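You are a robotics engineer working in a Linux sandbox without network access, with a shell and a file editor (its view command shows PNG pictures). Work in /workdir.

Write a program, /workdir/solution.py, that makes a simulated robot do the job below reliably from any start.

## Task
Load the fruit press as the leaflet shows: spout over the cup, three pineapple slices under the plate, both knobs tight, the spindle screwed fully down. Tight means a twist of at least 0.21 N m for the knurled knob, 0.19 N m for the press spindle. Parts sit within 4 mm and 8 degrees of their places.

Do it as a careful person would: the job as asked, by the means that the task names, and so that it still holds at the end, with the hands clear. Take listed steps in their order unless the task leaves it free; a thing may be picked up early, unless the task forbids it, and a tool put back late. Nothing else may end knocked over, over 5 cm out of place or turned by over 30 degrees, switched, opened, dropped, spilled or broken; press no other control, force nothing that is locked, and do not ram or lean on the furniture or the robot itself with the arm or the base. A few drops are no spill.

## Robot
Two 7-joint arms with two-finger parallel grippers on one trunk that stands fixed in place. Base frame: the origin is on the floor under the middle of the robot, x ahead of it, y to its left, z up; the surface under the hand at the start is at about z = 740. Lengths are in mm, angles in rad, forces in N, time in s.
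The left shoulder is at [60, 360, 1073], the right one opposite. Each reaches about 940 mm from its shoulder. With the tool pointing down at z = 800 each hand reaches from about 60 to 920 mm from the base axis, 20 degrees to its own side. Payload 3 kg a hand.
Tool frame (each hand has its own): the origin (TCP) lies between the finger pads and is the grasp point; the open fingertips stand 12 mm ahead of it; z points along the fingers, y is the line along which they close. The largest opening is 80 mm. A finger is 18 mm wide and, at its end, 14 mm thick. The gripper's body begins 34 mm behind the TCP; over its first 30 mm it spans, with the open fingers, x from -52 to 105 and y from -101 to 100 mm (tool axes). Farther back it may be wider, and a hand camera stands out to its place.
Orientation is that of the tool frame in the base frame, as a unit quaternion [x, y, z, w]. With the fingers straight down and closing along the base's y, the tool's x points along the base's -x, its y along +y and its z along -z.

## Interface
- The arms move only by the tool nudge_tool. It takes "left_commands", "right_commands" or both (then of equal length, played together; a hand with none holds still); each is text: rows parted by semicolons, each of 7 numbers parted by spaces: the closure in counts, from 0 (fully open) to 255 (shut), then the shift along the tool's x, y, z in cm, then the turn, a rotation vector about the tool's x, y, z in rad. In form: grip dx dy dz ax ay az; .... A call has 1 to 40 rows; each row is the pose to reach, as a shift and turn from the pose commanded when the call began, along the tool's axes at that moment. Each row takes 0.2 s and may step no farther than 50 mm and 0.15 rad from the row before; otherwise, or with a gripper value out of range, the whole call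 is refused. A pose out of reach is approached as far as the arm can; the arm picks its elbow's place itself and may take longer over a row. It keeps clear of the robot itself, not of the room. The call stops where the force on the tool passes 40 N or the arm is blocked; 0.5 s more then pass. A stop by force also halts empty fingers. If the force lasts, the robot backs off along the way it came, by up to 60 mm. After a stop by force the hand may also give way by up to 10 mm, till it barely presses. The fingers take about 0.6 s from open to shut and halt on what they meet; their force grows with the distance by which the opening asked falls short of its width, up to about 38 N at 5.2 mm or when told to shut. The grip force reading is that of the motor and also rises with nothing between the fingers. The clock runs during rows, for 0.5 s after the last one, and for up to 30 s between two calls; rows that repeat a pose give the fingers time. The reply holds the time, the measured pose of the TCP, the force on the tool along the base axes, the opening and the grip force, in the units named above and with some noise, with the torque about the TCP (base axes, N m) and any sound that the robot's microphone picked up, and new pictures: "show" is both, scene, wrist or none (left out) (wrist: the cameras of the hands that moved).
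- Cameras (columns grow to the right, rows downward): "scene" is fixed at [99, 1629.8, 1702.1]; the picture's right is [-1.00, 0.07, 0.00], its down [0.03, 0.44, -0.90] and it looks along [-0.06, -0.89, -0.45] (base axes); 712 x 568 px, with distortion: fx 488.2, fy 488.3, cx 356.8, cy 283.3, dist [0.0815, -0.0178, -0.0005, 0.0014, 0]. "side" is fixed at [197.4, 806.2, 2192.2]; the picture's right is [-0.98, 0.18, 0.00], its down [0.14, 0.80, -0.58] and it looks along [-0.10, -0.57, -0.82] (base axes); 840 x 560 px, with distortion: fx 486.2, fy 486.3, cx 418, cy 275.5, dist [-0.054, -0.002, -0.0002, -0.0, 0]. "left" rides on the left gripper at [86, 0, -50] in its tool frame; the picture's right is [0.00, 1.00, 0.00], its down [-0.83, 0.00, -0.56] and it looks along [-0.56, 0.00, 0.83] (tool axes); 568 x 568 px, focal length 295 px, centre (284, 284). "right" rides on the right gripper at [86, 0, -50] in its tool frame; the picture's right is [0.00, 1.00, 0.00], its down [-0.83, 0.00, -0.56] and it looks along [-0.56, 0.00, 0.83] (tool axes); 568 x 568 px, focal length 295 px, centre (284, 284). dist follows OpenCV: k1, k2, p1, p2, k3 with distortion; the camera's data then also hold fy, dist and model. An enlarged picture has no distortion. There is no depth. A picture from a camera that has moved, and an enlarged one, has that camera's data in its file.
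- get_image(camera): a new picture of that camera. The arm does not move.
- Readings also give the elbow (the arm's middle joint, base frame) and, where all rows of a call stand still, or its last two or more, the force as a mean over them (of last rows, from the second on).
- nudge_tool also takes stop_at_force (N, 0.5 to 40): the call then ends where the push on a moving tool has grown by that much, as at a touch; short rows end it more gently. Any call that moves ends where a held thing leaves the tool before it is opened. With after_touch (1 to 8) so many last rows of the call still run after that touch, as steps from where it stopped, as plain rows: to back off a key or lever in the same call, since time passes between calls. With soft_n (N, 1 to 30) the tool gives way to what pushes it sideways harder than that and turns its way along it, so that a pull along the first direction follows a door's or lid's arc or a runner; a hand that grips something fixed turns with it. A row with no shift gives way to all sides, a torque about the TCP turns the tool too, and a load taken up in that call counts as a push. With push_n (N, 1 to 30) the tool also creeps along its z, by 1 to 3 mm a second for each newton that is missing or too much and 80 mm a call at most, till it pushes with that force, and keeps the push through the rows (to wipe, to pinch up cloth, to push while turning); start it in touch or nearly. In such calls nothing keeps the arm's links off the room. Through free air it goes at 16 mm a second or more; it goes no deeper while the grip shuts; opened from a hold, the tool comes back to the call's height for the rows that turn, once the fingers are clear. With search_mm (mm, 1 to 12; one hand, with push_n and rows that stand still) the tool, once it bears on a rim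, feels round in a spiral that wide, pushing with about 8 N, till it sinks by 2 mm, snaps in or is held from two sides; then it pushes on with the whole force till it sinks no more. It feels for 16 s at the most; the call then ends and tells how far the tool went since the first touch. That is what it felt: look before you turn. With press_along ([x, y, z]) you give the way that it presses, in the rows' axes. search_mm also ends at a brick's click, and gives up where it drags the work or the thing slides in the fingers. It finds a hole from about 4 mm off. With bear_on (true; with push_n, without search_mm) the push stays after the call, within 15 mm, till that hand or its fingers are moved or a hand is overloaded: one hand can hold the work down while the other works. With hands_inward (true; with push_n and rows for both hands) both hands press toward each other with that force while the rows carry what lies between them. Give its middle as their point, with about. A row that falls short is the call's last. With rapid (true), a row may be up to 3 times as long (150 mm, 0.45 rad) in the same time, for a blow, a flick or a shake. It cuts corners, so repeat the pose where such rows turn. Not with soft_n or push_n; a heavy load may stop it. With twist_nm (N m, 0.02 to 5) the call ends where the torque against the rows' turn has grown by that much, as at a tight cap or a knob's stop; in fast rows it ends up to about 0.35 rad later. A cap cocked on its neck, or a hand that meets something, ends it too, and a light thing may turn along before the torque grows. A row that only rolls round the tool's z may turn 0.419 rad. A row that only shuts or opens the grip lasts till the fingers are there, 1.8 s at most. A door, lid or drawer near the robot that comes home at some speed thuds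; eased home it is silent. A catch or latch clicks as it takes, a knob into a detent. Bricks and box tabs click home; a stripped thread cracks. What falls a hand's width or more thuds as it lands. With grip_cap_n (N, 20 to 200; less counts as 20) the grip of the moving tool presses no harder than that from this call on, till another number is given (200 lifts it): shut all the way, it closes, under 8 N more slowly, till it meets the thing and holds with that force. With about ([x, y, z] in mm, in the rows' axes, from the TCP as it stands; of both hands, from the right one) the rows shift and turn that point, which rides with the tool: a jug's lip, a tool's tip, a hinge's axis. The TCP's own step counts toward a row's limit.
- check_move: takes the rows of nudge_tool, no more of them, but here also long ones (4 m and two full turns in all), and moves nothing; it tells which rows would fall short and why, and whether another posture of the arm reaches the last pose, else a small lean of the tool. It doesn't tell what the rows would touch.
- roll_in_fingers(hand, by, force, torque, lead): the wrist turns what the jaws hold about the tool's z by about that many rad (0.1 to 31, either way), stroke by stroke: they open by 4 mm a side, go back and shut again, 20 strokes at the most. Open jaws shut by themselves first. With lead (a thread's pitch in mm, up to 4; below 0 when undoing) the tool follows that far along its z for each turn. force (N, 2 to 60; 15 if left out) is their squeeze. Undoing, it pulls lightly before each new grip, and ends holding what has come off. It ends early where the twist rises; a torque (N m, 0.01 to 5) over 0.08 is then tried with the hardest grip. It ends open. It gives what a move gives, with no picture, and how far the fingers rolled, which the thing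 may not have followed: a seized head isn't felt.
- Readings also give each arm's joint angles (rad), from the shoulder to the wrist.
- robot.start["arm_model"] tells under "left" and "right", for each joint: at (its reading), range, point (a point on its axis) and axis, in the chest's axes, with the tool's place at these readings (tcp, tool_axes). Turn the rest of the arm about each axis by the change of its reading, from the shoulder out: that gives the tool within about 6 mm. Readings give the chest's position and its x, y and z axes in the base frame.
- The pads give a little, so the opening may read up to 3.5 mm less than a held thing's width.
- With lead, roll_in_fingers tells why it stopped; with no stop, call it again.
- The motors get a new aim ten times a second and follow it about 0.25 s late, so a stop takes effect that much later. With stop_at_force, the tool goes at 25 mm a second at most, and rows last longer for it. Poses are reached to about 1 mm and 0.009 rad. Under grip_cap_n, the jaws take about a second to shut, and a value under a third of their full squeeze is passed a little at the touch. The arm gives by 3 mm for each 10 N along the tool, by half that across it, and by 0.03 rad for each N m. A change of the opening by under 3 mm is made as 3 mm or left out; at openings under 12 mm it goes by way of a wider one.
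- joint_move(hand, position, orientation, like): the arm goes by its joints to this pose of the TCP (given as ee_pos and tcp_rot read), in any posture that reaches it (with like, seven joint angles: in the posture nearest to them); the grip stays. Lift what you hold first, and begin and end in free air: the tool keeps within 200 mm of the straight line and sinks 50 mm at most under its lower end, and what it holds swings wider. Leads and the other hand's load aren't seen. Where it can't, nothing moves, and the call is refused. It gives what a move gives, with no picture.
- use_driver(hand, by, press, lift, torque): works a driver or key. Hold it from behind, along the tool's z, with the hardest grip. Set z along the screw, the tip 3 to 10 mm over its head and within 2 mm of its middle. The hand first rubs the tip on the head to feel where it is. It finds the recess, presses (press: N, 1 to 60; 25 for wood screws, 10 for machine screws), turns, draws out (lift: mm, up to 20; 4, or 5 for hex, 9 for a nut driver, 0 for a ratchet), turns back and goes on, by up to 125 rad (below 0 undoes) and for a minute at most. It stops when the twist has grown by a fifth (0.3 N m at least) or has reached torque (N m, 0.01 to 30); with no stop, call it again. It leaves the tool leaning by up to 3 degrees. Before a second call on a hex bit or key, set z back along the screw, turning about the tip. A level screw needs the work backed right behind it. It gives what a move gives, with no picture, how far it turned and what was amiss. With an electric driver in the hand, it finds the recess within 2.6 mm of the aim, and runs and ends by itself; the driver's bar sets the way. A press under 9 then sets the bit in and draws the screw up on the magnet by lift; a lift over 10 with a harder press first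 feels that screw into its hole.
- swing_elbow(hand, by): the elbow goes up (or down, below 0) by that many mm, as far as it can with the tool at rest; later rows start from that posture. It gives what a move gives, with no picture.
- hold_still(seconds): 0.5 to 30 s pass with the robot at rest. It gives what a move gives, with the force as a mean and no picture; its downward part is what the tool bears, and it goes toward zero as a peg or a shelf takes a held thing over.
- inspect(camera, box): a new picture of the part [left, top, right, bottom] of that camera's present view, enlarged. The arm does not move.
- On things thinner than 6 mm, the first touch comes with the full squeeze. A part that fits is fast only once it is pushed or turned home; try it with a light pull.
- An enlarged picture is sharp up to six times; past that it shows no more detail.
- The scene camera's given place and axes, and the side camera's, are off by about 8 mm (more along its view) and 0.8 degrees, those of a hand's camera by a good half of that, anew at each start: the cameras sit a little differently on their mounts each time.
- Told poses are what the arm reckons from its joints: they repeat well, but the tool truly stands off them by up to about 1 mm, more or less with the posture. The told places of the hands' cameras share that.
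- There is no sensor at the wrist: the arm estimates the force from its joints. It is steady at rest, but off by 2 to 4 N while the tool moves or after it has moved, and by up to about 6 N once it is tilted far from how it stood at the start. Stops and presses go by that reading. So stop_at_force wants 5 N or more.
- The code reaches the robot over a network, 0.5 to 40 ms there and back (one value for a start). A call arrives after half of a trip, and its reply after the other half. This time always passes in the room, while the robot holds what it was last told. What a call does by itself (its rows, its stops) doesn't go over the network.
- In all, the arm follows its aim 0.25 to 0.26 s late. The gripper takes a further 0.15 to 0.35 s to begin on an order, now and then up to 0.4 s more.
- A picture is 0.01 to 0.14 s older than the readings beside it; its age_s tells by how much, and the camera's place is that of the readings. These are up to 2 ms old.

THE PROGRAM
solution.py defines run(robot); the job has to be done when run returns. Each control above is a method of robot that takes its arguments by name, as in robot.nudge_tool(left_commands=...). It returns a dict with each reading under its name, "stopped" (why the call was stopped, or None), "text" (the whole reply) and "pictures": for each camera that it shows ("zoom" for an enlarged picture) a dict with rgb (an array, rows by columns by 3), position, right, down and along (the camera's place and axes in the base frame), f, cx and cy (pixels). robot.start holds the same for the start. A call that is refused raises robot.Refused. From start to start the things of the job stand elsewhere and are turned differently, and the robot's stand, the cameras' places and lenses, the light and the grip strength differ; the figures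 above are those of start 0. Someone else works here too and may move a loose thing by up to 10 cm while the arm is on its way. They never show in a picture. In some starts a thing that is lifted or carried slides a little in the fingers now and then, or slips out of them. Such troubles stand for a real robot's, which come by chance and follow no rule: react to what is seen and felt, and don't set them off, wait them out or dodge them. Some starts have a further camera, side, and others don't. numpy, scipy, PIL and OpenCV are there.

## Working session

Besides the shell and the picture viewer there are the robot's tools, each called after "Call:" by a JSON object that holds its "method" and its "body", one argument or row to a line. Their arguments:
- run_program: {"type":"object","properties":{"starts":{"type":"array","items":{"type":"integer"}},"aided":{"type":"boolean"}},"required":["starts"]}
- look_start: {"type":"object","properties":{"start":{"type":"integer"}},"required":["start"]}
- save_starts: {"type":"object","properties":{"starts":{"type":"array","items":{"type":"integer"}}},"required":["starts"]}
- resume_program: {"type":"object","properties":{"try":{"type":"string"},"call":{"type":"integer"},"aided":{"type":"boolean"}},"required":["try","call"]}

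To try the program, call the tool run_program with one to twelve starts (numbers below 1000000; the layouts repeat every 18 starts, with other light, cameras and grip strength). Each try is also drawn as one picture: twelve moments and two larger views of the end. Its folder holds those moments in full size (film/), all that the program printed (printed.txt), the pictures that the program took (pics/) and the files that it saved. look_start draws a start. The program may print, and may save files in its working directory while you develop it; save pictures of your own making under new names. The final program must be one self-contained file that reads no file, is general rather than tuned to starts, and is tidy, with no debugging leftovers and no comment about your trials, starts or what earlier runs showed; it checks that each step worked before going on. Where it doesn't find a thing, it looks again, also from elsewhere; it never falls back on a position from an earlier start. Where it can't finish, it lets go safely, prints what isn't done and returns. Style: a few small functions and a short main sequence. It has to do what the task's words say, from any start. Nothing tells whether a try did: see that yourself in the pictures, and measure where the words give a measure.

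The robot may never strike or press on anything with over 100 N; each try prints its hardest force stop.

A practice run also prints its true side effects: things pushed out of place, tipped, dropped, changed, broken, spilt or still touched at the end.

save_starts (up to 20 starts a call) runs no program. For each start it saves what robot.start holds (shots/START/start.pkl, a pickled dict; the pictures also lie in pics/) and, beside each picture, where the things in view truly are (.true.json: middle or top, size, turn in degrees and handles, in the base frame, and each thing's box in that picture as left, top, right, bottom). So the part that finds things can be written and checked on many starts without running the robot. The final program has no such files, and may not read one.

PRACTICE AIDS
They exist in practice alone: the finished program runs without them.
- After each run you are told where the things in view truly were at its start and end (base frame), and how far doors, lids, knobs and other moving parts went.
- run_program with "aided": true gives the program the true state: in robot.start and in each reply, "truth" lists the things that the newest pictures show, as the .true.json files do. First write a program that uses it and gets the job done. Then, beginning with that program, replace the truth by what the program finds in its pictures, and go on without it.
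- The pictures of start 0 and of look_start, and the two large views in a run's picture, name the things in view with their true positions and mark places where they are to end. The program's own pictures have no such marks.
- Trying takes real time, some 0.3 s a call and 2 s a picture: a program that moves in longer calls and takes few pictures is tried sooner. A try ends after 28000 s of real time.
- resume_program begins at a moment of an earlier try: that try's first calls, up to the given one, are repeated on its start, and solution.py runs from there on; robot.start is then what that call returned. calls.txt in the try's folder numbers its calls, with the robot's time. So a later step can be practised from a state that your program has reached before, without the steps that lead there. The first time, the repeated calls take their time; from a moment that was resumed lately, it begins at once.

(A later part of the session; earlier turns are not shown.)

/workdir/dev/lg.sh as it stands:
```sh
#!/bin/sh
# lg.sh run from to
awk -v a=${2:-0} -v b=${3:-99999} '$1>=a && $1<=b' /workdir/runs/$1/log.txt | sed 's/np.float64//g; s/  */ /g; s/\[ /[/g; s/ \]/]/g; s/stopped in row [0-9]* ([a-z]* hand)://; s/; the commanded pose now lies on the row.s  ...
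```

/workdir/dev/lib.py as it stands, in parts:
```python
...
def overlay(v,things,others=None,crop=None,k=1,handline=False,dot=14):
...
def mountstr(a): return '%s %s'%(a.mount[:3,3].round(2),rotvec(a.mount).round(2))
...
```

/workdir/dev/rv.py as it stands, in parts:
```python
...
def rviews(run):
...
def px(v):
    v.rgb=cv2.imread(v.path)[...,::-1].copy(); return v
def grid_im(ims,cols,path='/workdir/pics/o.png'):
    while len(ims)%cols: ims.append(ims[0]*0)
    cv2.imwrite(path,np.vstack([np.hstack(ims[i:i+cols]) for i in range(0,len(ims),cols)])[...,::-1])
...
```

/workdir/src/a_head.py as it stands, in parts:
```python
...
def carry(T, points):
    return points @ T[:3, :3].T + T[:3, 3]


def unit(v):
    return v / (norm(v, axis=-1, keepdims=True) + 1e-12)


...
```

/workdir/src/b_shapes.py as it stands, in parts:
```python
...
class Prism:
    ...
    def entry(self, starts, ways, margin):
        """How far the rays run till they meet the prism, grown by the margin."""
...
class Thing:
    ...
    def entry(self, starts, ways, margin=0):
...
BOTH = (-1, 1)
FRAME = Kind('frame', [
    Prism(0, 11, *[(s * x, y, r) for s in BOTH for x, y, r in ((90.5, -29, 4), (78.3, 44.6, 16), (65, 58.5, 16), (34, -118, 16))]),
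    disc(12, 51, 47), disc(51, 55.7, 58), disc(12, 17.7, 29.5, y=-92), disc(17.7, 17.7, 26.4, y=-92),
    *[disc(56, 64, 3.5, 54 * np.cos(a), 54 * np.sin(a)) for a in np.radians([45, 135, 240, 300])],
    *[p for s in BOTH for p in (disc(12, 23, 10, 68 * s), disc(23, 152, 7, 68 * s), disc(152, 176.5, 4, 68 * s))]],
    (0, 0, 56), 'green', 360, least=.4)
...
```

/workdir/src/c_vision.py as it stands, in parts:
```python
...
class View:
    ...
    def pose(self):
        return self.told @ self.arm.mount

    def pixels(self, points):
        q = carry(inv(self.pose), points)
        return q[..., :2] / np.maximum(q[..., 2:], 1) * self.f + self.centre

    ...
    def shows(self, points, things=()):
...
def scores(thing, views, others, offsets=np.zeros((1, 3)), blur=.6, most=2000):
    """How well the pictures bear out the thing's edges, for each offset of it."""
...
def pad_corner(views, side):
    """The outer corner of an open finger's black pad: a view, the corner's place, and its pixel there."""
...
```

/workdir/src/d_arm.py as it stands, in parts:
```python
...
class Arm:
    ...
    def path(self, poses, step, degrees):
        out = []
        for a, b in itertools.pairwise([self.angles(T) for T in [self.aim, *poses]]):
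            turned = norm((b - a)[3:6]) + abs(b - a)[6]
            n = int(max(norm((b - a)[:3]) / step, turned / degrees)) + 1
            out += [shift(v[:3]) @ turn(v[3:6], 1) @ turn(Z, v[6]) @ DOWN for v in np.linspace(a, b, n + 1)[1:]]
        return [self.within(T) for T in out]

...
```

Call:
{"method": "run_program", "body": {
  "starts": [16,47,31,25,20,46,42,35],
  "aided": true
}}

```text
start 16: the program ran to its end; ended at 1687 s after 985 calls; force stops 0; side effects: none; picture: runs/021_start16/film.png
truly, at the start (base frame, mm): fruit press frame middle [723.0, -53.0, 829.0], turned -93.0 degrees; juice cup middle [766.0, 381.0, 760.0], turned 159.0 degrees; spouted juice pan middle [748.0, 157.0, 755.0], turned -90.0 degrees; perforated sleeve middle [745.0, 278.0, 779.0], turned 14.0 degrees; pineapple slice middle [465.0, 228.0, 748.0], turned 108.0 degrees; pineapple slice middle [548.0, 382.0, 748.0], turned 89.0 degrees; pineapple slice middle [638.0, 129.0, 752.0], turned 10.0 degrees; press plate middle [691.0, -445.0, 757.0], turned 174.0 degrees; press crossbar middle [700.0, -305.0, 770.0], turned -90.0 degrees; knurled knob middle [787.0, -243.0, 759.0], turned -177.0 degrees; knurled knob middle [566.0, -423.0, 749.0], turned -30.0 degrees; press spindle middle [780.0, -372.0, 767.0], turned -26.0 degrees; red press tray middle [710.0, 215.0, 745.0], turned -90.0 degrees; press parts board middle [700.0, -305.0, 765.0], turned -90.0 degrees
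truly, at the end (base frame, mm): fruit press frame middle [721.0, -52.0, 829.0], turned -93.0 degrees; juice cup middle [658.0, -49.0, 772.0], turned 163.0 degrees; spouted juice pan middle [736.0, -53.0, 807.0], turned -92.0 degrees; perforated sleeve middle [752.0, -53.0, 835.0], turned -6.0 degrees; pineapple slice middle [750.0, -54.0, 829.0], turned 70.0 degrees; pineapple slice middle [751.0, -53.0, 846.0], turned 96.0 degrees; pineapple slice middle [754.0, -54.0, 812.0], turned 16.0 degrees; press plate middle [752.0, -54.0, 866.0], turned -99.0 degrees; press crossbar middle [751.0, -54.0, 902.0], turned -93.0 degrees; knurled knob middle [754.0, 14.0, 915.0], turned 169.0 degrees; knurled knob middle [747.0, -122.0, 915.0], turned -47.0 degrees; press spindle middle [751.0, -54.0, 924.0], turned 111.0 degrees
pan: stopped in row 6 (left hand): the held thing left the tool; the commanded pose is now the measured one; trying again
pan: the fingers missed it; trying again
spindle: stopped in row 5 (right hand): the held thing left the tool; the commanded pose is now the measured one; trying again

start 47: the program ran to its end; ended at 1526 s after 733 calls; force stops 0; side effects: none; picture: runs/021_start47/film.png
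truly, at the start (base frame, mm): fruit press frame middle [724.0, -106.0, 829.0], turned -89.0 degrees; juice cup middle [735.0, 244.0, 764.0], turned -85.0 degrees; spouted juice pan middle [771.0, 99.0, 755.0], turned -85.0 degrees; perforated sleeve middle [798.0, 210.0, 779.0], turned -85.0 degrees; pineapple slice middle [656.0, 212.0, 752.0], turned 125.0 degrees; pineapple slice middle [522.0, 188.0, 748.0], turned 126.0 degrees; pineapple slice middle [664.0, 61.0, 752.0], turned 15.0 degrees; press plate middle [607.0, -352.0, 761.0], turned 175.0 degrees; press crossbar middle [700.0, -355.0, 770.0], turned -90.0 degrees; knurled knob middle [786.0, -249.0, 759.0], turned -118.0 degrees; knurled knob middle [588.0, -502.0, 749.0], turned 60.0 degrees; press spindle middle [763.0, -464.0, 762.0], turned 113.0 degrees; red press tray middle [728.0, 153.0, 745.0], turned -85.0 degrees; press parts board middle [700.0, -355.0, 765.0], turned -90.0 degrees
truly, at the end (base frame, mm): fruit press frame middle [724.0, -106.0, 829.0], turned -89.0 degrees; juice cup middle [662.0, -108.0, 772.0], turned -64.0 degrees; spouted juice pan middle [739.0, -106.0, 807.0], turned -89.0 degrees; perforated sleeve middle [754.0, -106.0, 835.0], turned -130.0 degrees; pineapple slice middle [753.0, -105.0, 829.0], turned 131.0 degrees; pineapple slice middle [754.0, -105.0, 846.0], turned 103.0 degrees; pineapple slice middle [754.0, -105.0, 812.0], turned 10.0 degrees; press plate middle [755.0, -106.0, 866.0], turned -178.0 degrees; press crossbar middle [754.0, -105.0, 902.0], turned -89.0 degrees; knurled knob middle [752.0, -38.0, 915.0], turned -127.0 degrees; knurled knob middle [755.0, -174.0, 915.0], turned 50.0 degrees; press spindle middle [754.0, -105.0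, 924.0], turned -144.0 degrees
slice: something near it has been moved; trying again
slice: something near it has been moved; trying again

start 31: the program ran to its end; ended at 1370 s after 583 calls; force stops 0; side effects: none; picture: runs/021_start31/film.png
truly, at the start (base frame, mm): fruit press frame middle [609.0, -6.0, 829.0], turned -96.0 degrees; juice cup middle [679.0, 363.0, 764.0], turned -85.0 degrees; spouted juice pan middle [714.0, 218.0, 755.0], turned -85.0 degrees; perforated sleeve middle [742.0, 329.0, 779.0], turned -85.0 degrees; pineapple slice middle [589.0, 432.0, 748.0], turned 129.0 degrees; pineapple slice middle [491.0, 272.0, 748.0], turned -56.0 degrees; pineapple slice middle [608.0, 180.0, 752.0], turned 15.0 degrees; press plate middle [484.0, -289.0, 751.0], turned 50.0 degrees; press crossbar middle [632.0, -261.0, 770.0], turned -86.0 degrees; knurled knob middle [559.0, -204.0, 759.0], turned -48.0 degrees; knurled knob middle [556.0, -404.0, 754.0], turned -5.0 degrees; press spindle middle [715.0, -205.0, 762.0], turned 175.0 degrees; press parts board middle [632.0, -261.0, 765.0], turned -86.0 degrees; fruit press leaflet middle [925.0, -5.0, 873.0], turned -92.0 degrees; red press tray middle [672.0, 272.0, 745.0], turned -85.0 degrees
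truly, at the end (base frame, mm): fruit press frame middle [609.0, -6.0, 829.0], turned -96.0 degrees; juice cup middle [547.0, 1.0, 772.0], turned -83.0 degrees; spouted juice pan middle [624.0, -8.0, 807.0], turned -96.0 degrees; perforated sleeve middle [638.0, -10.0, 835.0], turned -118.0 degrees; pineapple slice middle [639.0, -10.0, 846.0], turned 110.0 degrees; pineapple slice middle [638.0, -12.0, 829.0], turned -80.0 degrees; pineapple slice middle [639.0, -10.0, 812.0], turned -7.0 degrees; press plate middle [639.0, -11.0, 866.0], turned 73.0 degrees; press crossbar middle [639.0, -10.0, 902.0], turned -96.0 degrees; knurled knob middle [646.0, 58.0, 915.0], turned -75.0 degrees; knurled knob middle [631.0, -77.0, 915.0], turned -118.0 degrees; press spindle middle [639.0, -10.0, 924.0], turned -108.0 degrees

start 25: the program ran to its end; ended at 1255 s after 804 calls; force stops 0; side effects: none; picture: runs/021_start25/film.png
truly, at the start (base frame, mm): fruit press frame middle [632.0, -151.0, 829.0], turned 90.0 degrees; juice cup middle [682.0, 189.0, 764.0], turned -89.0 degrees; spouted juice pan middle [707.0, 41.0, 755.0], turned -89.0 degrees; perforated sleeve middle [743.0, 150.0, 779.0], turned -89.0 degrees; pineapple slice middle [439.0, 136.0, 748.0], turned 165.0 degrees; pineapple slice middle [596.0, 98.0, 752.0], turned -39.0 degrees; pineapple slice middle [598.0, 12.0, 752.0], turned 11.0 degrees; press plate middle [573.0, -398.0, 761.0], turned 131.0 degrees; press crossbar middle [664.0, -403.0, 770.0], turned -93.0 degrees; knurled knob middle [755.0, -333.0, 759.0], turned -55.0 degrees; knurled knob middle [568.0, -541.0, 749.0], turned -28.0 degrees; press spindle middle [795.0, -454.0, 762.0], turned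 24.0 degrees; press parts board middle [664.0, -403.0, 765.0], turned -93.0 degrees; red press tray middle [668.0, 99.0, 745.0], turned -89.0 degrees
truly, at the end (base frame, mm): fruit press frame middle [632.0, -151.0, 829.0], turned 90.0 degrees; juice cup middle [694.0, -152.0, 772.0], turned 56.0 degrees; spouted juice pan middle [617.0, -152.0, 807.0], turned 90.0 degrees; perforated sleeve middle [602.0, -152.0, 835.0], turned -105.0 degrees; pineapple slice middle [599.0, -150.0, 846.0], turned 122.0 degrees; pineapple slice middle [600.0, -151.0, 829.0], turned -60.0 degrees; pineapple slice middle [601.0, -151.0, 812.0], turned 9.0 degrees; press plate middle [601.0, -152.0, 866.0], turned 149.0 degrees; press crossbar middle [390.0, -153.0, 750.0], turned 75.0 degrees; knurled knob middle [755.0, -333.0, 759.0], turned -55.0 degrees; knurled knob middle [568.0, -541.0, 749.0], turned -28.0 degrees; press spindle middle [795.0, -454.0, 762.0], turned 24.0 degrees; press parts board middle [664.0, -403.0, 765.0], turned -93.0 degrees
pan: it is not where it was; trying again
crossbar: the press is not where it was; trying again
crossbar: the press is not where it was; trying again
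crossbar: the press is not where it was; trying again
crossbar: the press is not where it was; trying again
crossbar: the press is not where it was; trying again
crossbar: the press is not where it was; trying again
crossbar: the press is not where it was; trying again
crossbar: the press is not where it was; trying again
crossbar: the press is not where it was; trying again
crossbar: the press is not where it was; trying again
Stopped: the crossbar is not in place. Not done: crossbar, knobs, spindle.

start 20: the program ran to its end; ended at 1488 s after 628 calls; force stops 0; side effects: none; picture: runs/021_start20/film.png
truly, at the start (base frame, mm): fruit press frame middle [642.0, -113.0, 829.0], turned -92.0 degrees; juice cup middle [736.0, 322.0, 760.0], turned 62.0 degrees; spouted juice pan middle [698.0, 93.0, 755.0], turned -92.0 degrees; perforated sleeve middle [739.0, 200.0, 779.0], turned -92.0 degrees; pineapple slice middle [593.0, 241.0, 752.0], turned -92.0 degrees; pineapple slice middle [518.0, 276.0, 748.0], turned -103.0 degrees; pineapple slice middle [587.0, 69.0, 752.0], turned 8.0 degrees; press plate middle [510.0, -442.0, 751.0], turned 168.0 degrees; press crossbar middle [652.0, -366.0, 770.0], turned -82.0 degrees; knurled knob middle [738.0, -493.0, 754.0], turned 17.0 degrees; knurled knob middle [591.0, -396.0, 759.0], turned -16.0 degrees; press spindle middle [746.0, -390.0, 762.0], turned 111.0 degrees; red press tray middle [662.0, 152.0, 745.0], turned -92.0 degrees; press parts board middle [652.0, -366.0, 765.0], turned -82.0 degrees
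truly, at the end (base frame, mm): fruit press frame middle [642.0, -113.0, 829.0], turned -92.0 degrees; juice cup middle [580.0, -109.0, 772.0], turned 80.0 degrees; spouted juice pan middle [659.0, -114.0, 807.0], turned -92.0 degrees; perforated sleeve middle [673.0, -116.0, 835.0], turned -110.0 degrees; pineapple slice middle [674.0, -115.0, 829.0], turned -82.0 degrees; pineapple slice middle [673.0, -114.0, 846.0], turned -92.0 degrees; pineapple slice middle [673.0, -115.0, 812.0], turned -6.0 degrees; press plate middle [674.0, -116.0, 866.0], turned -158.0 degrees; press crossbar middle [673.0, -113.0, 902.0], turned -92.0 degrees; knurled knob middle [670.0, -182.0, 915.0], turned 85.0 degrees; knurled knob middle [675.0, -46.0, 915.0], turned -12.0 degrees; press spindle middle [673.0, -113.0, 924.0], turned -141.0 degrees; press parts board middle [652.0, -366.0, 765.0], turned -82.0 degrees
knob: stopped in row 6 (right hand): the held thing left the tool; the commanded pose is now the measured one; trying again

start 46: the program ran to its end; ended at 1449 s after 628 calls; force stops 0; side effects: none; picture: runs/021_start46/film.png
truly, at the start (base frame, mm): fruit press frame middle [667.0, -108.0, 829.0], turned -83.0 degrees; juice cup middle [677.0, 331.0, 760.0], turned -55.0 degrees; spouted juice pan middle [700.0, 105.0, 755.0], turned -90.0 degrees; perforated sleeve middle [738.0, 213.0, 779.0], turned -90.0 degrees; pineapple slice middle [584.0, 168.0, 752.0], turned 5.0 degrees; pineapple slice middle [478.0, 154.0, 748.0], turned -93.0 degrees; pineapple slice middle [591.0, 77.0, 752.0], turned 10.0 degrees; press plate middle [502.0, -347.0, 751.0], turned -4.0 degrees; press crossbar middle [650.0, -355.0, 770.0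], turned -90.0 degrees; knurled knob middle [754.0, -260.0, 759.0], turned -163.0 degrees; knurled knob middle [578.0, -350.0, 759.0], turned 107.0 degrees; press spindle middle [809.0, -347.0, 757.0], turned 2.0 degrees; press parts board middle [650.0, -355.0, 765.0], turned -90.0 degrees; red press tray middle [663.0, 163.0, 745.0], turned -90.0 degrees; fruit press leaflet middle [922.0, -159.0, 873.0], turned -88.0 degrees
truly, at the end (base frame, mm): fruit press frame middle [667.0, -109.0, 829.0], turned -84.0 degrees; juice cup middle [605.0, -115.0, 772.0], turned -29.0 degrees; spouted juice pan middle [683.0, -106.0, 807.0], turned -83.0 degrees; perforated sleeve middle [698.0, -105.0, 835.0], turned -84.0 degrees; pineapple slice middle [701.0, -104.0, 829.0], turned 8.0 degrees; pineapple slice middle [697.0, -106.0, 846.0], turned -126.0 degrees; pineapple slice middle [697.0, -105.0, 812.0], turned 32.0 degrees; press plate middle [698.0, -106.0, 866.0], turned 15.0 degrees; press crossbar middle [698.0, -105.0, 902.0], turned -84.0 degrees; knurled knob middle [690.0, -38.0, 915.0], turned -168.0 degrees; knurled knob middle [705.0, -173.0, 915.0], turned 107.0 degrees; press spindle middle [698.0, -105.0, 924.0], turned -11.0 degrees; press parts board middle [650.0, -355.0, 765.0], turned -90.0 degrees
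slice: the fingers missed it; trying again

start 42: the program ran to its end; ended at 1510 s after 838 calls; force stops 0; side effects: none; picture: runs/021_start42/film.png
truly, at the start (base frame, mm): fruit press frame middle [717.0, -3.0, 829.0], turned 174.0 degrees; juice cup middle [703.0, 332.0, 764.0], turned -157.0 degrees; spouted juice pan middle [756.0, 204.0, 755.0], turned -91.0 degrees; perforated sleeve middle [770.0, 435.0, 775.0], turned 59.0 degrees; pineapple slice middle [546.0, 274.0, 748.0], turned -171.0 degrees; pineapple slice middle [545.0, 397.0, 748.0], turned -158.0 degrees; pineapple slice middle [633.0, 171.0, 752.0], turned 143.0 degrees; press plate middle [609.0, -287.0, 761.0], turned 87.0 degrees; press crossbar middle [700.0, -255.0, 770.0], turned -90.0 degrees; knurled knob middle [784.0, -327.0, 759.0], turned -142.0 degrees; knurled knob middle [675.0, -385.0, 751.0], turned 49.0 degrees; press spindle middle [807.0, -220.0, 762.0], turned -81.0 degrees; press parts board middle [700.0, -255.0, 765.0], turned -90.0 degrees; red press tray middle [720.0, 263.0, 745.0], turned -91.0 degrees
truly, at the end (base frame, mm): fruit press frame middle [717.0, -3.0, 829.0], turned 174.0 degrees; juice cup middle [724.0, 59.0, 772.0], turned -177.0 degrees; spouted juice pan middle [716.0, -17.0, 807.0], turned 174.0 degrees; perforated sleeve middle [715.0, -33.0, 835.0], turned 44.0 degrees; pineapple slice middle [714.0, -33.0, 829.0], turned -171.0 degrees; pineapple slice middle [714.0, -32.0, 846.0], turned -169.0 degrees; pineapple slice middle [715.0, -33.0, 812.0], turned 155.0 degrees; press plate middle [715.0, -32.0, 866.0], turned 44.0 degrees; press crossbar middle [451.0, -80.0, 750.0], turned -105.0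 degrees; knurled knob middle [784.0, -327.0, 759.0], turned -142.0 degrees; knurled knob middle [675.0, -385.0, 751.0], turned 49.0 degrees; press spindle middle [807.0, -220.0, 762.0], turned -81.0 degrees
cup: something near it has been moved; trying again
crossbar: the press is not where it was; trying again
crossbar: the press is not where it was; trying again
crossbar: the press is not where it was; trying again
crossbar: the press is not where it was; trying again
crossbar: the press is not where it was; trying again
crossbar: the press is not where it was; trying again
crossbar: the press is not where it was; trying again
crossbar: the press is not where it was; trying again
crossbar: the press is not where it was; trying again
crossbar: the press is not where it was; trying again
Stopped: the crossbar is not in place. Not done: crossbar, knobs, spindle.

start 35: the program ran to its end; ended at 1492 s after 637 calls; force stops 0; side effects: none; picture: runs/021_start35/film.png
truly, at the start (base frame, mm): fruit press frame middle [701.0, -139.0, 829.0], turned -94.0 degrees; juice cup middle [745.0, 280.0, 760.0], turned -131.0 degrees; spouted juice pan middle [771.0, 69.0, 755.0], turned -85.0 degrees; perforated sleeve middle [798.0, 180.0, 779.0], turned -85.0 degrees; pineapple slice middle [647.0, 116.0, 752.0], turned -175.0 degrees; pineapple slice middle [497.0, 200.0, 748.0], turned 118.0 degrees; pineapple slice middle [665.0, 31.0, 752.0], turned 15.0 degrees; press plate middle [554.0, -521.0, 757.0], turned 41.0 degrees; press crossbar middle [690.0, -403.0, 770.0], turned -89.0 degrees; knurled knob middle [773.0, -354.0, 759.0], turned 25.0 degrees; knurled knob middle [539.0, -423.0, 749.0], turned 161.0 degrees; press spindle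 middle [773.0, -520.0, 762.0], turned -89.0 degrees; press parts board middle [690.0, -403.0, 765.0], turned -89.0 degrees; red press tray middle [728.0, 123.0, 745.0], turned -85.0 degrees
truly, at the end (base frame, mm): fruit press frame middle [701.0, -139.0, 829.0], turned -94.0 degrees; juice cup middle [639.0, -135.0, 772.0], turned -112.0 degrees; spouted juice pan middle [717.0, -141.0, 807.0], turned -94.0 degrees; perforated sleeve middle [731.0, -141.0, 835.0], turned -137.0 degrees; pineapple slice middle [731.0, -139.0, 829.0], turned -168.0 degrees; pineapple slice middle [732.0, -141.0, 846.0], turned 103.0 degrees; pineapple slice middle [730.0, -145.0, 812.0], turned 52.0 degrees; press plate middle [731.0, -140.0, 866.0], turned 67.0 degrees; press crossbar middle [731.0, -141.0, 902.0], turned -94.0 degrees; knurled knob middle [735.0, -73.0, 915.0], turned -9.0 degrees; knurled knob middle [727.0, -209.0, 915.0], turned 164.0 degrees; press spindle middle [731.0, -141.0, 924.0], turned -97.0 degrees; press parts board middle [690.0, -402.0, 765.0], turned -89.0 degrees
slice: the fingers missed it; trying again
```

```bash
cd /workdir && cp solution.py dev/sol_021.py; for s in 25 42; do n=$(grep "INSTALL crossbar" runs/021_start$s/log.txt | awk '{print $1}'); W=190 dev/lg.sh 021_start$s $((n-12)) $((n+62)); echo; done; echo; cat runs/0{17,19,20,21}_start*/log.txt | grep -A1 "hold same.*crossbar" | grep "track frame" | awk '{printf "%s ", $5}'
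```

```text
 387 590 put short -1.0 off [-0. -0.3]
 390 597 unwind right [0.621, -0.878, -0.757, 2.606, -0.578, 1.302, 0.25]
 391 598 unwound [0.031, -0.651, -0.264, 2.639, -0.171, 1.138, -0.112]
 398 608 track frame 0.50 [599.1 -150.9 793.5] t0.3 [err [-3.3 0.2 -3.2] t0] moved [-0. -0.4 -0.] scores [0.5, 0.49]
 398 608 track plate 0.75 [598.7 -151.7 856.5] t0.0 [err [-2.3 0.3 -2.5] t0] moved [-0.1 -0.8 0.] scores [0.7, 0.75]
 398 608 seat plate [-0.9 0.1 0.] 0.0
 398 608 INSTALL crossbar
 404 621 track crossbar 0.74 [662.5 -438.9 774.1] t4.2 [err [0.5 0.1 0.1] t0] moved [1.2 -1.7 2.6] scores [0.74]
 404 621 seat crossbar [-324.4 -62.7 -129.4] 177.0
 406 621 plan right cost 2.3 room 8 w 28 pick [664.2 -402.9 774.2 0. -4.2 0. -92.8] put [598.7 -150.7 903.5 0. -0. 0. 90.2] 2
 410 626 sight crossbar 0.74 [663. -442.3 772.] t4.2 [err [1.2 -3.3 -1.9] t0] moved [0.6 -3.4 -2.1]
 414 636 grip 27.8
 420 647 hold same 0.80 best 0.80 moved [0. 0.1 0. -0.1 0. -0.1] bias [-0.2 -0.8 0.1] w 27.8 crossbar 0.74 [566.6 -115.2 944.4] t0.1 [err [-0.2 3.8 -2.8] t0]
 420 647 track frame 0.25 [599.9 -147.6 793.6] t0.3 [err [-2.4 3.9 -3.] t0] moved [0.8 3.4 0.1] scores [0.25, 0.03]
 420 647 RETRY crossbar the press is not where it was
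 422 653 plan right cost 0.0 room 8 w 28 pick [567.1 -151.1 943.9 0.1 -0.1 0. 90.3] put [390. -149.9 753.1 0. -0. 0. 75.] 1
 424 656 hold same 0.83 best 0.84 moved [0. 0.1 0.1 -0. 0.1 -0.] bias [-0.2 -0.6 0.1] w 27.8 crossbar 0.74 [399. -114.8 833.] t0.2 [err [0.7 3.4 -3.2] t0]
 434 674 track frame 0.60 [600.1 -149.9 793.4] t0.0 [err [-2.2 1.2 -3.4] t0] moved [0.9 1. -0.1] scores [0.6]
 440 682 track crossbar 0.82 [396.6 -116.9 754.5] t0.7 [err [-1.9 2.3 0.9] t0] moved [-2.9 -1.3 0.4] scores [0.82]
 440 682 seat crossbar [-1.8 203.3 -148.9] 15.6
 442 682 plan right cost 0.1 room 8 w 28 pick [387.2 -151.6 754.5 0. 0. 0. 74.8] put [600.1 -149.9 903.4 0. -0. 0. 90.3] 2
 446 687 sight crossbar 0.84 [397.6 -115.4 751.8] t0.0 [err [-1.1 3.9 -2.2] t0] moved [0.9 1.5 -2.7]
 450 696 grip 27.8
 456 702 hold same 0.79 best 0.79 moved [0. 0.1 0.1 0. 0.1 -0.] bias [-0.1 -0. 0.5] w 27.8 crossbar 0.82 [632.4 -114.6 943.] t0.2 [err [-0.5 3.4 -3.] t0]
 456 702 track frame 0.26 [599.9 -147.3 793.5] t0.2 [err [-2.4 4. -3.2] t0] moved [-0.1 2.6 0.1] scores [0.26, 0.07]
 456 702 RETRY crossbar the press is not where it was
 458 709 plan right cost 0.0 room 8 w 28 pick [632.3 -150.4 944.5 -0.2 -0. 0. 90.2] put [390. -150. 754.7 0. 0. 0. 75.] 1
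 460 712 hold same 0.83 best 0.83 moved [-0. 0.1 0. 0. 0. -0.1] bias [-0.2 -0.1 0.5] w 27.8 crossbar 0.82 [399. -115. 833.] t0.2 [err [0.6 3.2 -2.] t0]

 372 580 put short 0.4 off [0.5 0.6]
 382 603 track frame 0.63 [714. -32.3 796.] t0.0 [err [-0. 0.3 -0.7] t0] moved [-0. 0. -0.1] scores [0.63]
 382 603 track plate 0.98 [714.4 -31.5 859.] t0.0 [err [-0.6 0.5 0.] t0] moved [0.3 0.9 0.] scores [0.89, 0.98]
 382 603 seat plate [-0.3 -0.8 0.] 0.0
 382 603 INSTALL crossbar
 390 624 track crossbar 0.80 [700. -290.7 774.6] t0.4 [err [0. 0.3 0.4] t0] moved [-0.3 -0.1 2.6] scores [0.8]
 390 624 seat crossbar [-48. 258.5 -131.4] 95.7
 393 627 plan right cost 2.6 room 8 w 28 pick [700.1 -254.7 776.3 0. 0. 0. 90.] put [714. -32.3 907.7 0. 0. 0. -5.7] 3
 397 633 sight crossbar 0.79 [700. -290.4 774.] t0.0 [err [0. 0.6 -0.1] t0] moved [-0. 0.3 -0.6]
 402 642 grip 27.9
 408 649 hold same 0.64 best 0.66 moved [0.1 0. -0.1 -0. 0. 0.] bias [0.2 -0.4 0.2] w 27.9 crossbar 0.80 [681.1 3.4 946.] t0.3 [err [-0.1 -0.3 -0.2] t0]
 408 649 track frame 0.32 [714.1 -32.3 795.8] t0.3 [err [0.2 0.2 -0.9] t0] moved [0. 0. -0.3] scores [0.32, 0.06]
 408 649 RETRY crossbar the press is not where it was
 413 661 plan right cost 0.0 room 8 w 28 pick [717.5 -0.8 948.1 -0.2 0.1 0. -5.8] put [450.1 -79.6 756.6 0. 0. 0. 75.] 1
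 415 665 hold same 0.68 best 0.68 moved [-0. -0. 0. -0. -0. 0.] bias [0.2 -0.4 0.2] w 27.9 crossbar 0.80 [440.8 -114.6 832.1] t0.2 [err [0. 0.3 0.1] t0]
 426 688 track frame 0.65 [714. -32.2 796.3] t0.1 [err [-0. 0.3 -0.4] t0] moved [-0. 0.1 0.3] scores [0.65]
 434 701 track crossbar 0.88 [441.4 -114.3 754.6] t0.4 [err [-0.4 0.5 0.5] t0] moved [0. 0.1 -0.] scores [0.88]
 434 701 seat crossbar [227.1 108.9 -151.7] 81.0
 441 714 track spindle 0.47 [788.3 -193.5 777.9] t63.9 [err [-0.7 1.9 0.9] t65] moved [-0.9 0.8 2.2] scores [0.25, 0.47]
 443 714 plan right cost 1.8 room 8 w 28 pick [450.5 -79.5 755.4 9.7 -2.6 0. 75.2] put [714. -32.2 907.1 -1. -10. 0. -5.7] 2


0.46 0.57 0.56 0.53 0.57 0.54 0.50 0.60 0.52 0.53 0.55 0.49 0.55 0.57 0.55 0.48 0.47 0.59 0.56 0.58 0.63 0.47 0.25 0.60 0.26 0.60 0.25 0.61 0.24 0.62 0.25 0.62 0.26 0.62 0.28 0.60 0.27 0.26 0.63 0.28 0.55 0.47 0.32 0.65 0.14 0.65 0.19 0.65 0.20 0.65 0.14 0.65 0.17 0.65 0.20 0.65 0.21 0.64 0.22 0.64 0.20 0.57 0.61 
```

```bash
cd /workdir/dev && cat > /tmp/t6.py <<'EOF'
import sys; sys.path.insert(0,'/workdir/dev')
from rb import *
ims=[]
for run,n in (('021_start25',420),('021_start42',408)):
    V=rviews(run); W=[px(v) for v in V if v.n<=n][-2:]
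    for v in W: ims.append(overlay(v,v.things,dot=8))
grid_im(ims,2)
EOF
OMP_NUM_THREADS=1 python3 /tmp/t6.py; cd ..; grep -h -A1 "hold same.*crossbar" runs/017_start7/log.txt runs/020_start24/log.txt runs/019_start6/log.txt | cut -c1-150; grep -h "plan.*w 28" runs/017_start7/log.txt runs/020_start24/log.txt runs/019_start6/log.txt | cut -c1-190;  W=150 dev/lg.sh 021_start25 0 70
```

```text
 375  514   hold same 0.75 best 0.75 moved [ 0.  -0.1  0.1  0.1  0.1  0.1] bias [0.1 0.2 0.1] w 28.1 crossbar 0.82 [ 570.2 -114.7  947.2] t0.3 [err [0
 375  514   track frame 0.57 [ 602.1 -150.1  796.4] t0.3 [err [-0.   0.8 -0.4] t0] moved [-0.2  0.8  0.2] scores [0.57]
--
 341  513   hold same 0.68 best 0.67 moved [ 0.2 -0.1 -0.1  0.3  0.1 -0.1] bias [ 0.6 -0.5  0.2] w 28.0 crossbar 0.82 [680.8   1.6 946. ] t0.1 [err [ 
 341  513   track frame 0.48 [714.2 -33.7 795.5] t0.1 [err [ 0.1 -1.  -1.3] t0] moved [ 1.   0.1 -0.1] scores [0.48, 0.05]
--
 343  522   hold same 0.24 best 0.65 moved [ 0.7  0.   3.6 -0.   0.1  0.2] bias [ 0.1 -0.7  0.3] w 28.1 crossbar 0.84 [679.8   3.  946.6] t0.1 [err [-
 343  522   track frame 0.55 [713.9 -32.7 795.7] t0.1 [err [-0.1 -0.1 -1. ] t0] moved [ 0.5 -0.1 -0.4] scores [0.55]
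 361  492   plan right cost 2.3 room 5 w 28 pick [ 663.7 -403.4  774.3    0.     0.     0.   -93.4] put [ 602.4 -150.6  906.2    0.     0.     0.    90. ] 2
 327  492   plan right cost 1.9 room 5 w 28 pick [ 698.9 -255.3  774.5   10.    -0.     0.    90. ] put [713.4 -33.7 905.6  -1.  -10.    0.   -5.7] 2
 329  502   plan right cost 1.9 room 5 w 28 pick [ 699.5 -254.8  773.6   10.    -0.     0.    89.9] put [713.4 -32.6 906.1  -1.   -9.9   0.   -5.8] 2
 46 62 stock frame 0.60 [600.9 -149.2 796.4] t0.0 [err [-1.4 1.7 -0.4] t0]
 46 62 stock tray 0.73 [665.9 98.4 744.4] t0.0 [err [-2.1 -0.6 0.4] t0]
 46 62 stock board 0.53 [601.9 -398.4 750.3] t0.1
 46 62 stock crossbar 0.84 [661.2 -437.2 772.4] t5.1 [err [-0.6 1.8 -1.7] t0]
 46 62 stock slice 0.89 [596.6 97.3 756.2] t0.0 [err [0.6 -0.7 -4.] t0]
 46 62 stock slice 0.81 [440.4 134.3 752.2] t3.3 [err [1.8 -1.6 -4.] t0]
 46 62 stock slice 0.80 [596.9 11.3 759.] t3.6 [err [-1.4 -1.1 -1.2] t0]
 46 62 stock pan 0.76 [719.3 42.1 753.2] t0.0 [err [-1.7 0.7 -1.8] t0]
 46 62 stock sleeve 0.71 [740.2 150.1 777.7] t0.0 [err [-2.8 0.1 -1.3] t0]
 46 62 stock cup 0.82 [681. 188.3 763.1] t0.0 [err [-1. -0.7 -0.8] t0]
 46 62 stock spindle 0.46 [765.2 -464.9 776.1] t70.8 [err [0.1 1. 2.9] t65]
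 46 62 stock knob 0.80 [567.8 -539.3 750.] t0.0 [err [-0.2 1.7 -2.5] t0]
 46 62 stock knob 0.61 [753.3 -330.8 759.6] t0.0 [err [-1.7 2.2 -2.9] t0]
 46 62 stock plate 0.83 [572.5 -396.6 753.6] t0.0 [err [-0.5 1.4 -0.4] t0]
 52 99 track frame 0.67 [600. -149.3 795.4] t0.2 [err [-2.3 1.7 -1.3] t0] moved [-0.9 -0.1 -0.9] scores [0.67]
 52 99 INSTALL cup
 59 112 track cup 0.86 [681.1 190.5 759.5] t1.6 [err [-0.9 1.5 -4.4] t0] moved [0.1 2.1 -2.7] scores [0.86]
 59 112 seat cup [340.1 11.9 -11.9] 0.0
```

View /workdir/pics/o.png

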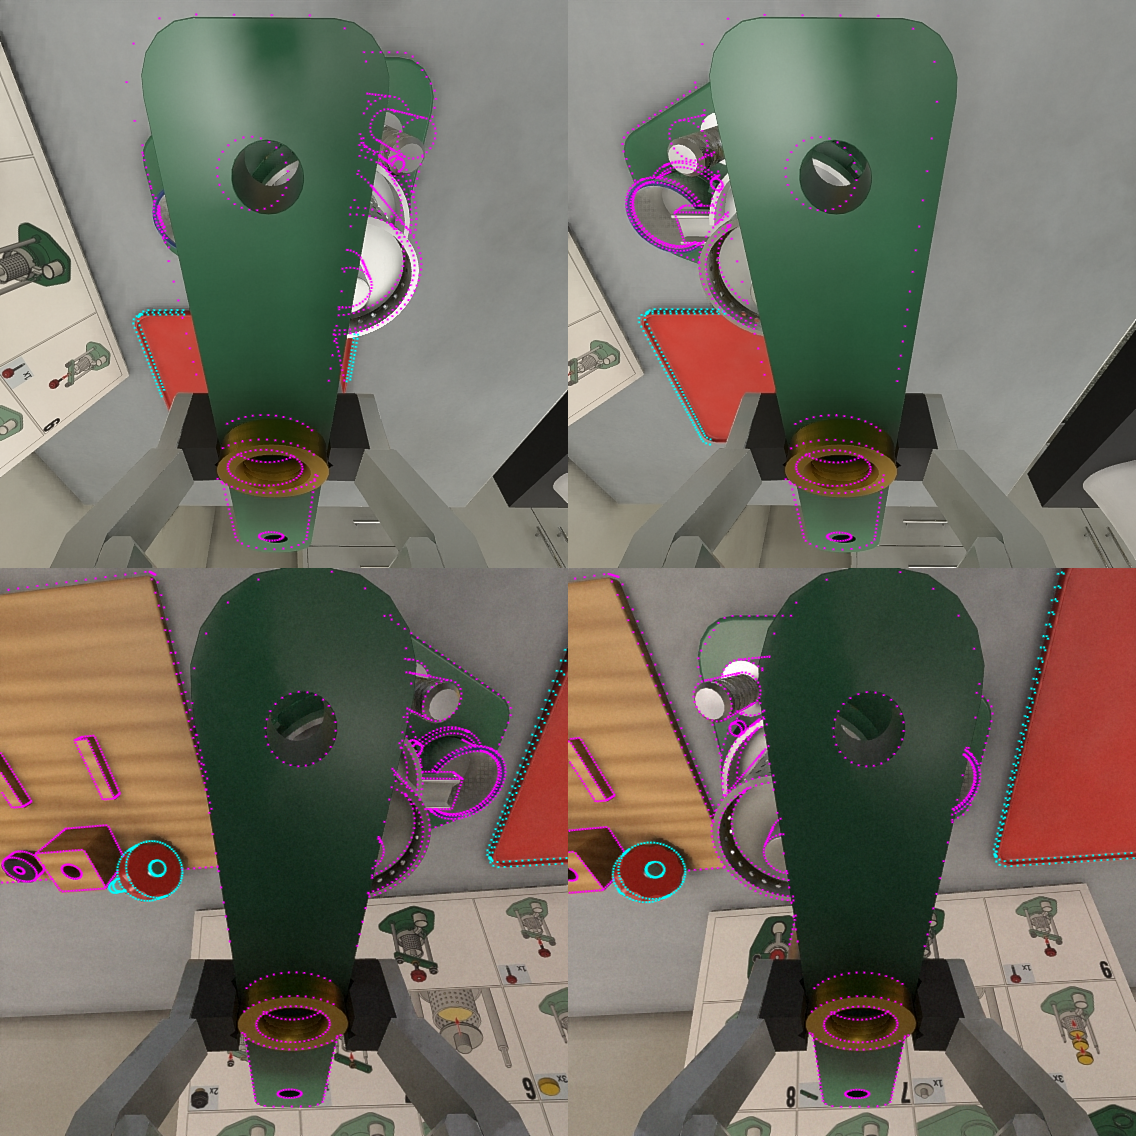

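```bash
cd /workdir/dev && cat > /tmp/t7.py <<'EOF'
import sys; sys.path.insert(0,'/workdir/dev')
from rb import *
V=rviews('021_start42'); W=[px(v) for v in V if v.n<=408][-2:]
for v in W:
    fr,=[t for t in v.things if t.kind is FRAME]
    P=carry(fr.pose,np.array([[68,0,177.],[-68,0,177]])); print(v.n,v.tool[:3,3],v.pose[:3,3],P,v.pixels(P))
    print([(t.kind.name,np.round(t.entry(P,unit(v.pose[:3,3]-P),-.4))) for t in v.things if np.isfinite(t.entry(P,unit(v.pose[:3,3]-P),-.4)).any()], v.shows(P))
    print('own',scores(fr,[v],[t for t in v.things if t is not fr]),'last',scores(fr,[v],[t for t in W[-1].things if t.kind is not FRAME]))
for r in ('021_start25','021_start42','021_start35','021_start20','021_start31','021_start47','021_start46','021_start16'):
    V=rviews(r); M={v.d['side']:v.arm for v in V}; print(r,[(s,mountstr(a)) for s,a in M.items()])
EOF
OMP_NUM_THREADS=1 python3 /tmp/t7.py
```

```text
406 [711.1 -63.8 948.4] [633.7 -58.9 987.9] [[646.3 -25.5 917. ]
 [781.6 -39.1 917. ]] [[442.5 133.2]
 [353.2 450. ]]
[] [ True False]
own [0.4] last [0.2]
408 [717.3  -0.3 948.1] [639.9   5.4 987.6] [[646.3 -25.5 917. ]
 [781.6 -39.1 917. ]] [[143.4 133.3]
 [220.5 450.8]]
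[] [ True False]
own [0.5] last [0.5]
021_start25 [('left', '[-2.   0.  -1.4] [ 0.3 -0.3 -0.6]'), ('right', '[ 4.2  1.3 12.1] [ 0.2  0.1 -0.6]')]
021_start42 [('left', '[-1.  -0.1  9.6] [-0.3 -0.3  0.5]'), ('right', '[-2.4  0.9 13.5] [-0.4  0.2  0.1]')]
021_start35 [('left', '[ 2.9  0.6 -1.8] [-0.3  0.1  0.1]'), ('right', '[-1.4  4.3  1.5] [0.2 0.3 0.2]')]
021_start20 [('left', '[1.6 4.5 2.7] [-0.2 -0.2 -0.1]'), ('right', '[-1.7 -0.3  4.5] [-0.6 -0.1 -0.2]')]
021_start31 [('left', '[ 0.8 -1.9 -7.8] [-0.3  0.1  0.1]'), ('right', '[-0.4 -1.2 -1.7] [ 0.1 -0.5 -0.6]')]
021_start47 [('left', '[ 1.7 -1.  -1.8] [-0.  -0.1 -0.5]'), ('right', '[-2.8 -2.8 -0.5] [ 0.5 -0.   0.2]')]
021_start46 [('left', '[-1.4  1.5 -3.3] [ 0.5 -0.4  0.1]'), ('right', '[-0.8 -1.5 -3.8] [ 0.1 -0.7  0.5]')]
021_start16 [('left', '[ 5.3  1.4 -2.4] [0.  0.1 0.2]'), ('right', '[ -2.7  -0.4 -11.1] [ 0.3 -0.3  0.3]')]
```

```bash
cd /workdir/dev && cat > /tmp/t8.py <<'EOF'
import sys; sys.path.insert(0,'/workdir/dev')
from rb import *
ims=[]
for r in sys.argv[1:]:
    V=[px(v) for v in rviews(r) if not v.d['things']]; M={v.d['side']:v.d['mount'] for v in rviews(r)}
    for s in ('left','right'):
        W=[v for v in V if v.d['side']==s]
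        for v in W: v.arm.mount=M[s]
        med=np.uint8(np.median([v.rgb for v in W],0)); k=4
        for side in BOTH:
            view,place,pix=pad_corner(W,side); p=view.pixels(place); c=p.astype(int)
            im=cv2.resize(med[c[1]-35:c[1]+35,c[0]-35:c[0]+35],None,fx=k,fy=k,interpolation=cv2.INTER_CUBIC)
            view.arm.mount=np.eye(4); p0=view.pixels(place); view.arm.mount=M[s]
            for q,col in ((p,(255,0,255)),(pix,(0,255,0)),(p0,(0,0,255))): cv2.circle(im,tuple(map(int,(q-c+35.5)*k)),3,col,-1)
            ims.append(im); print(r,s,len(W),side,p-pix)
grid_im(ims,4)
EOF
OMP_NUM_THREADS=1 python3 /tmp/t8.py 021_start25 021_start42
```

```text
021_start25 left 7 -1 [-0.1  4.4]
021_start25 left 7 1 [-0.  -0.1]
021_start25 right 7 -1 [ 0.5 -1.6]
021_start25 right 7 1 [-0.  -0.1]
021_start42 left 7 -1 [0.  0.1]
021_start42 left 7 1 [ 0.  -0.1]
021_start42 right 7 -1 [-0.  -0.1]
021_start42 right 7 1 [0.  0.1]
```

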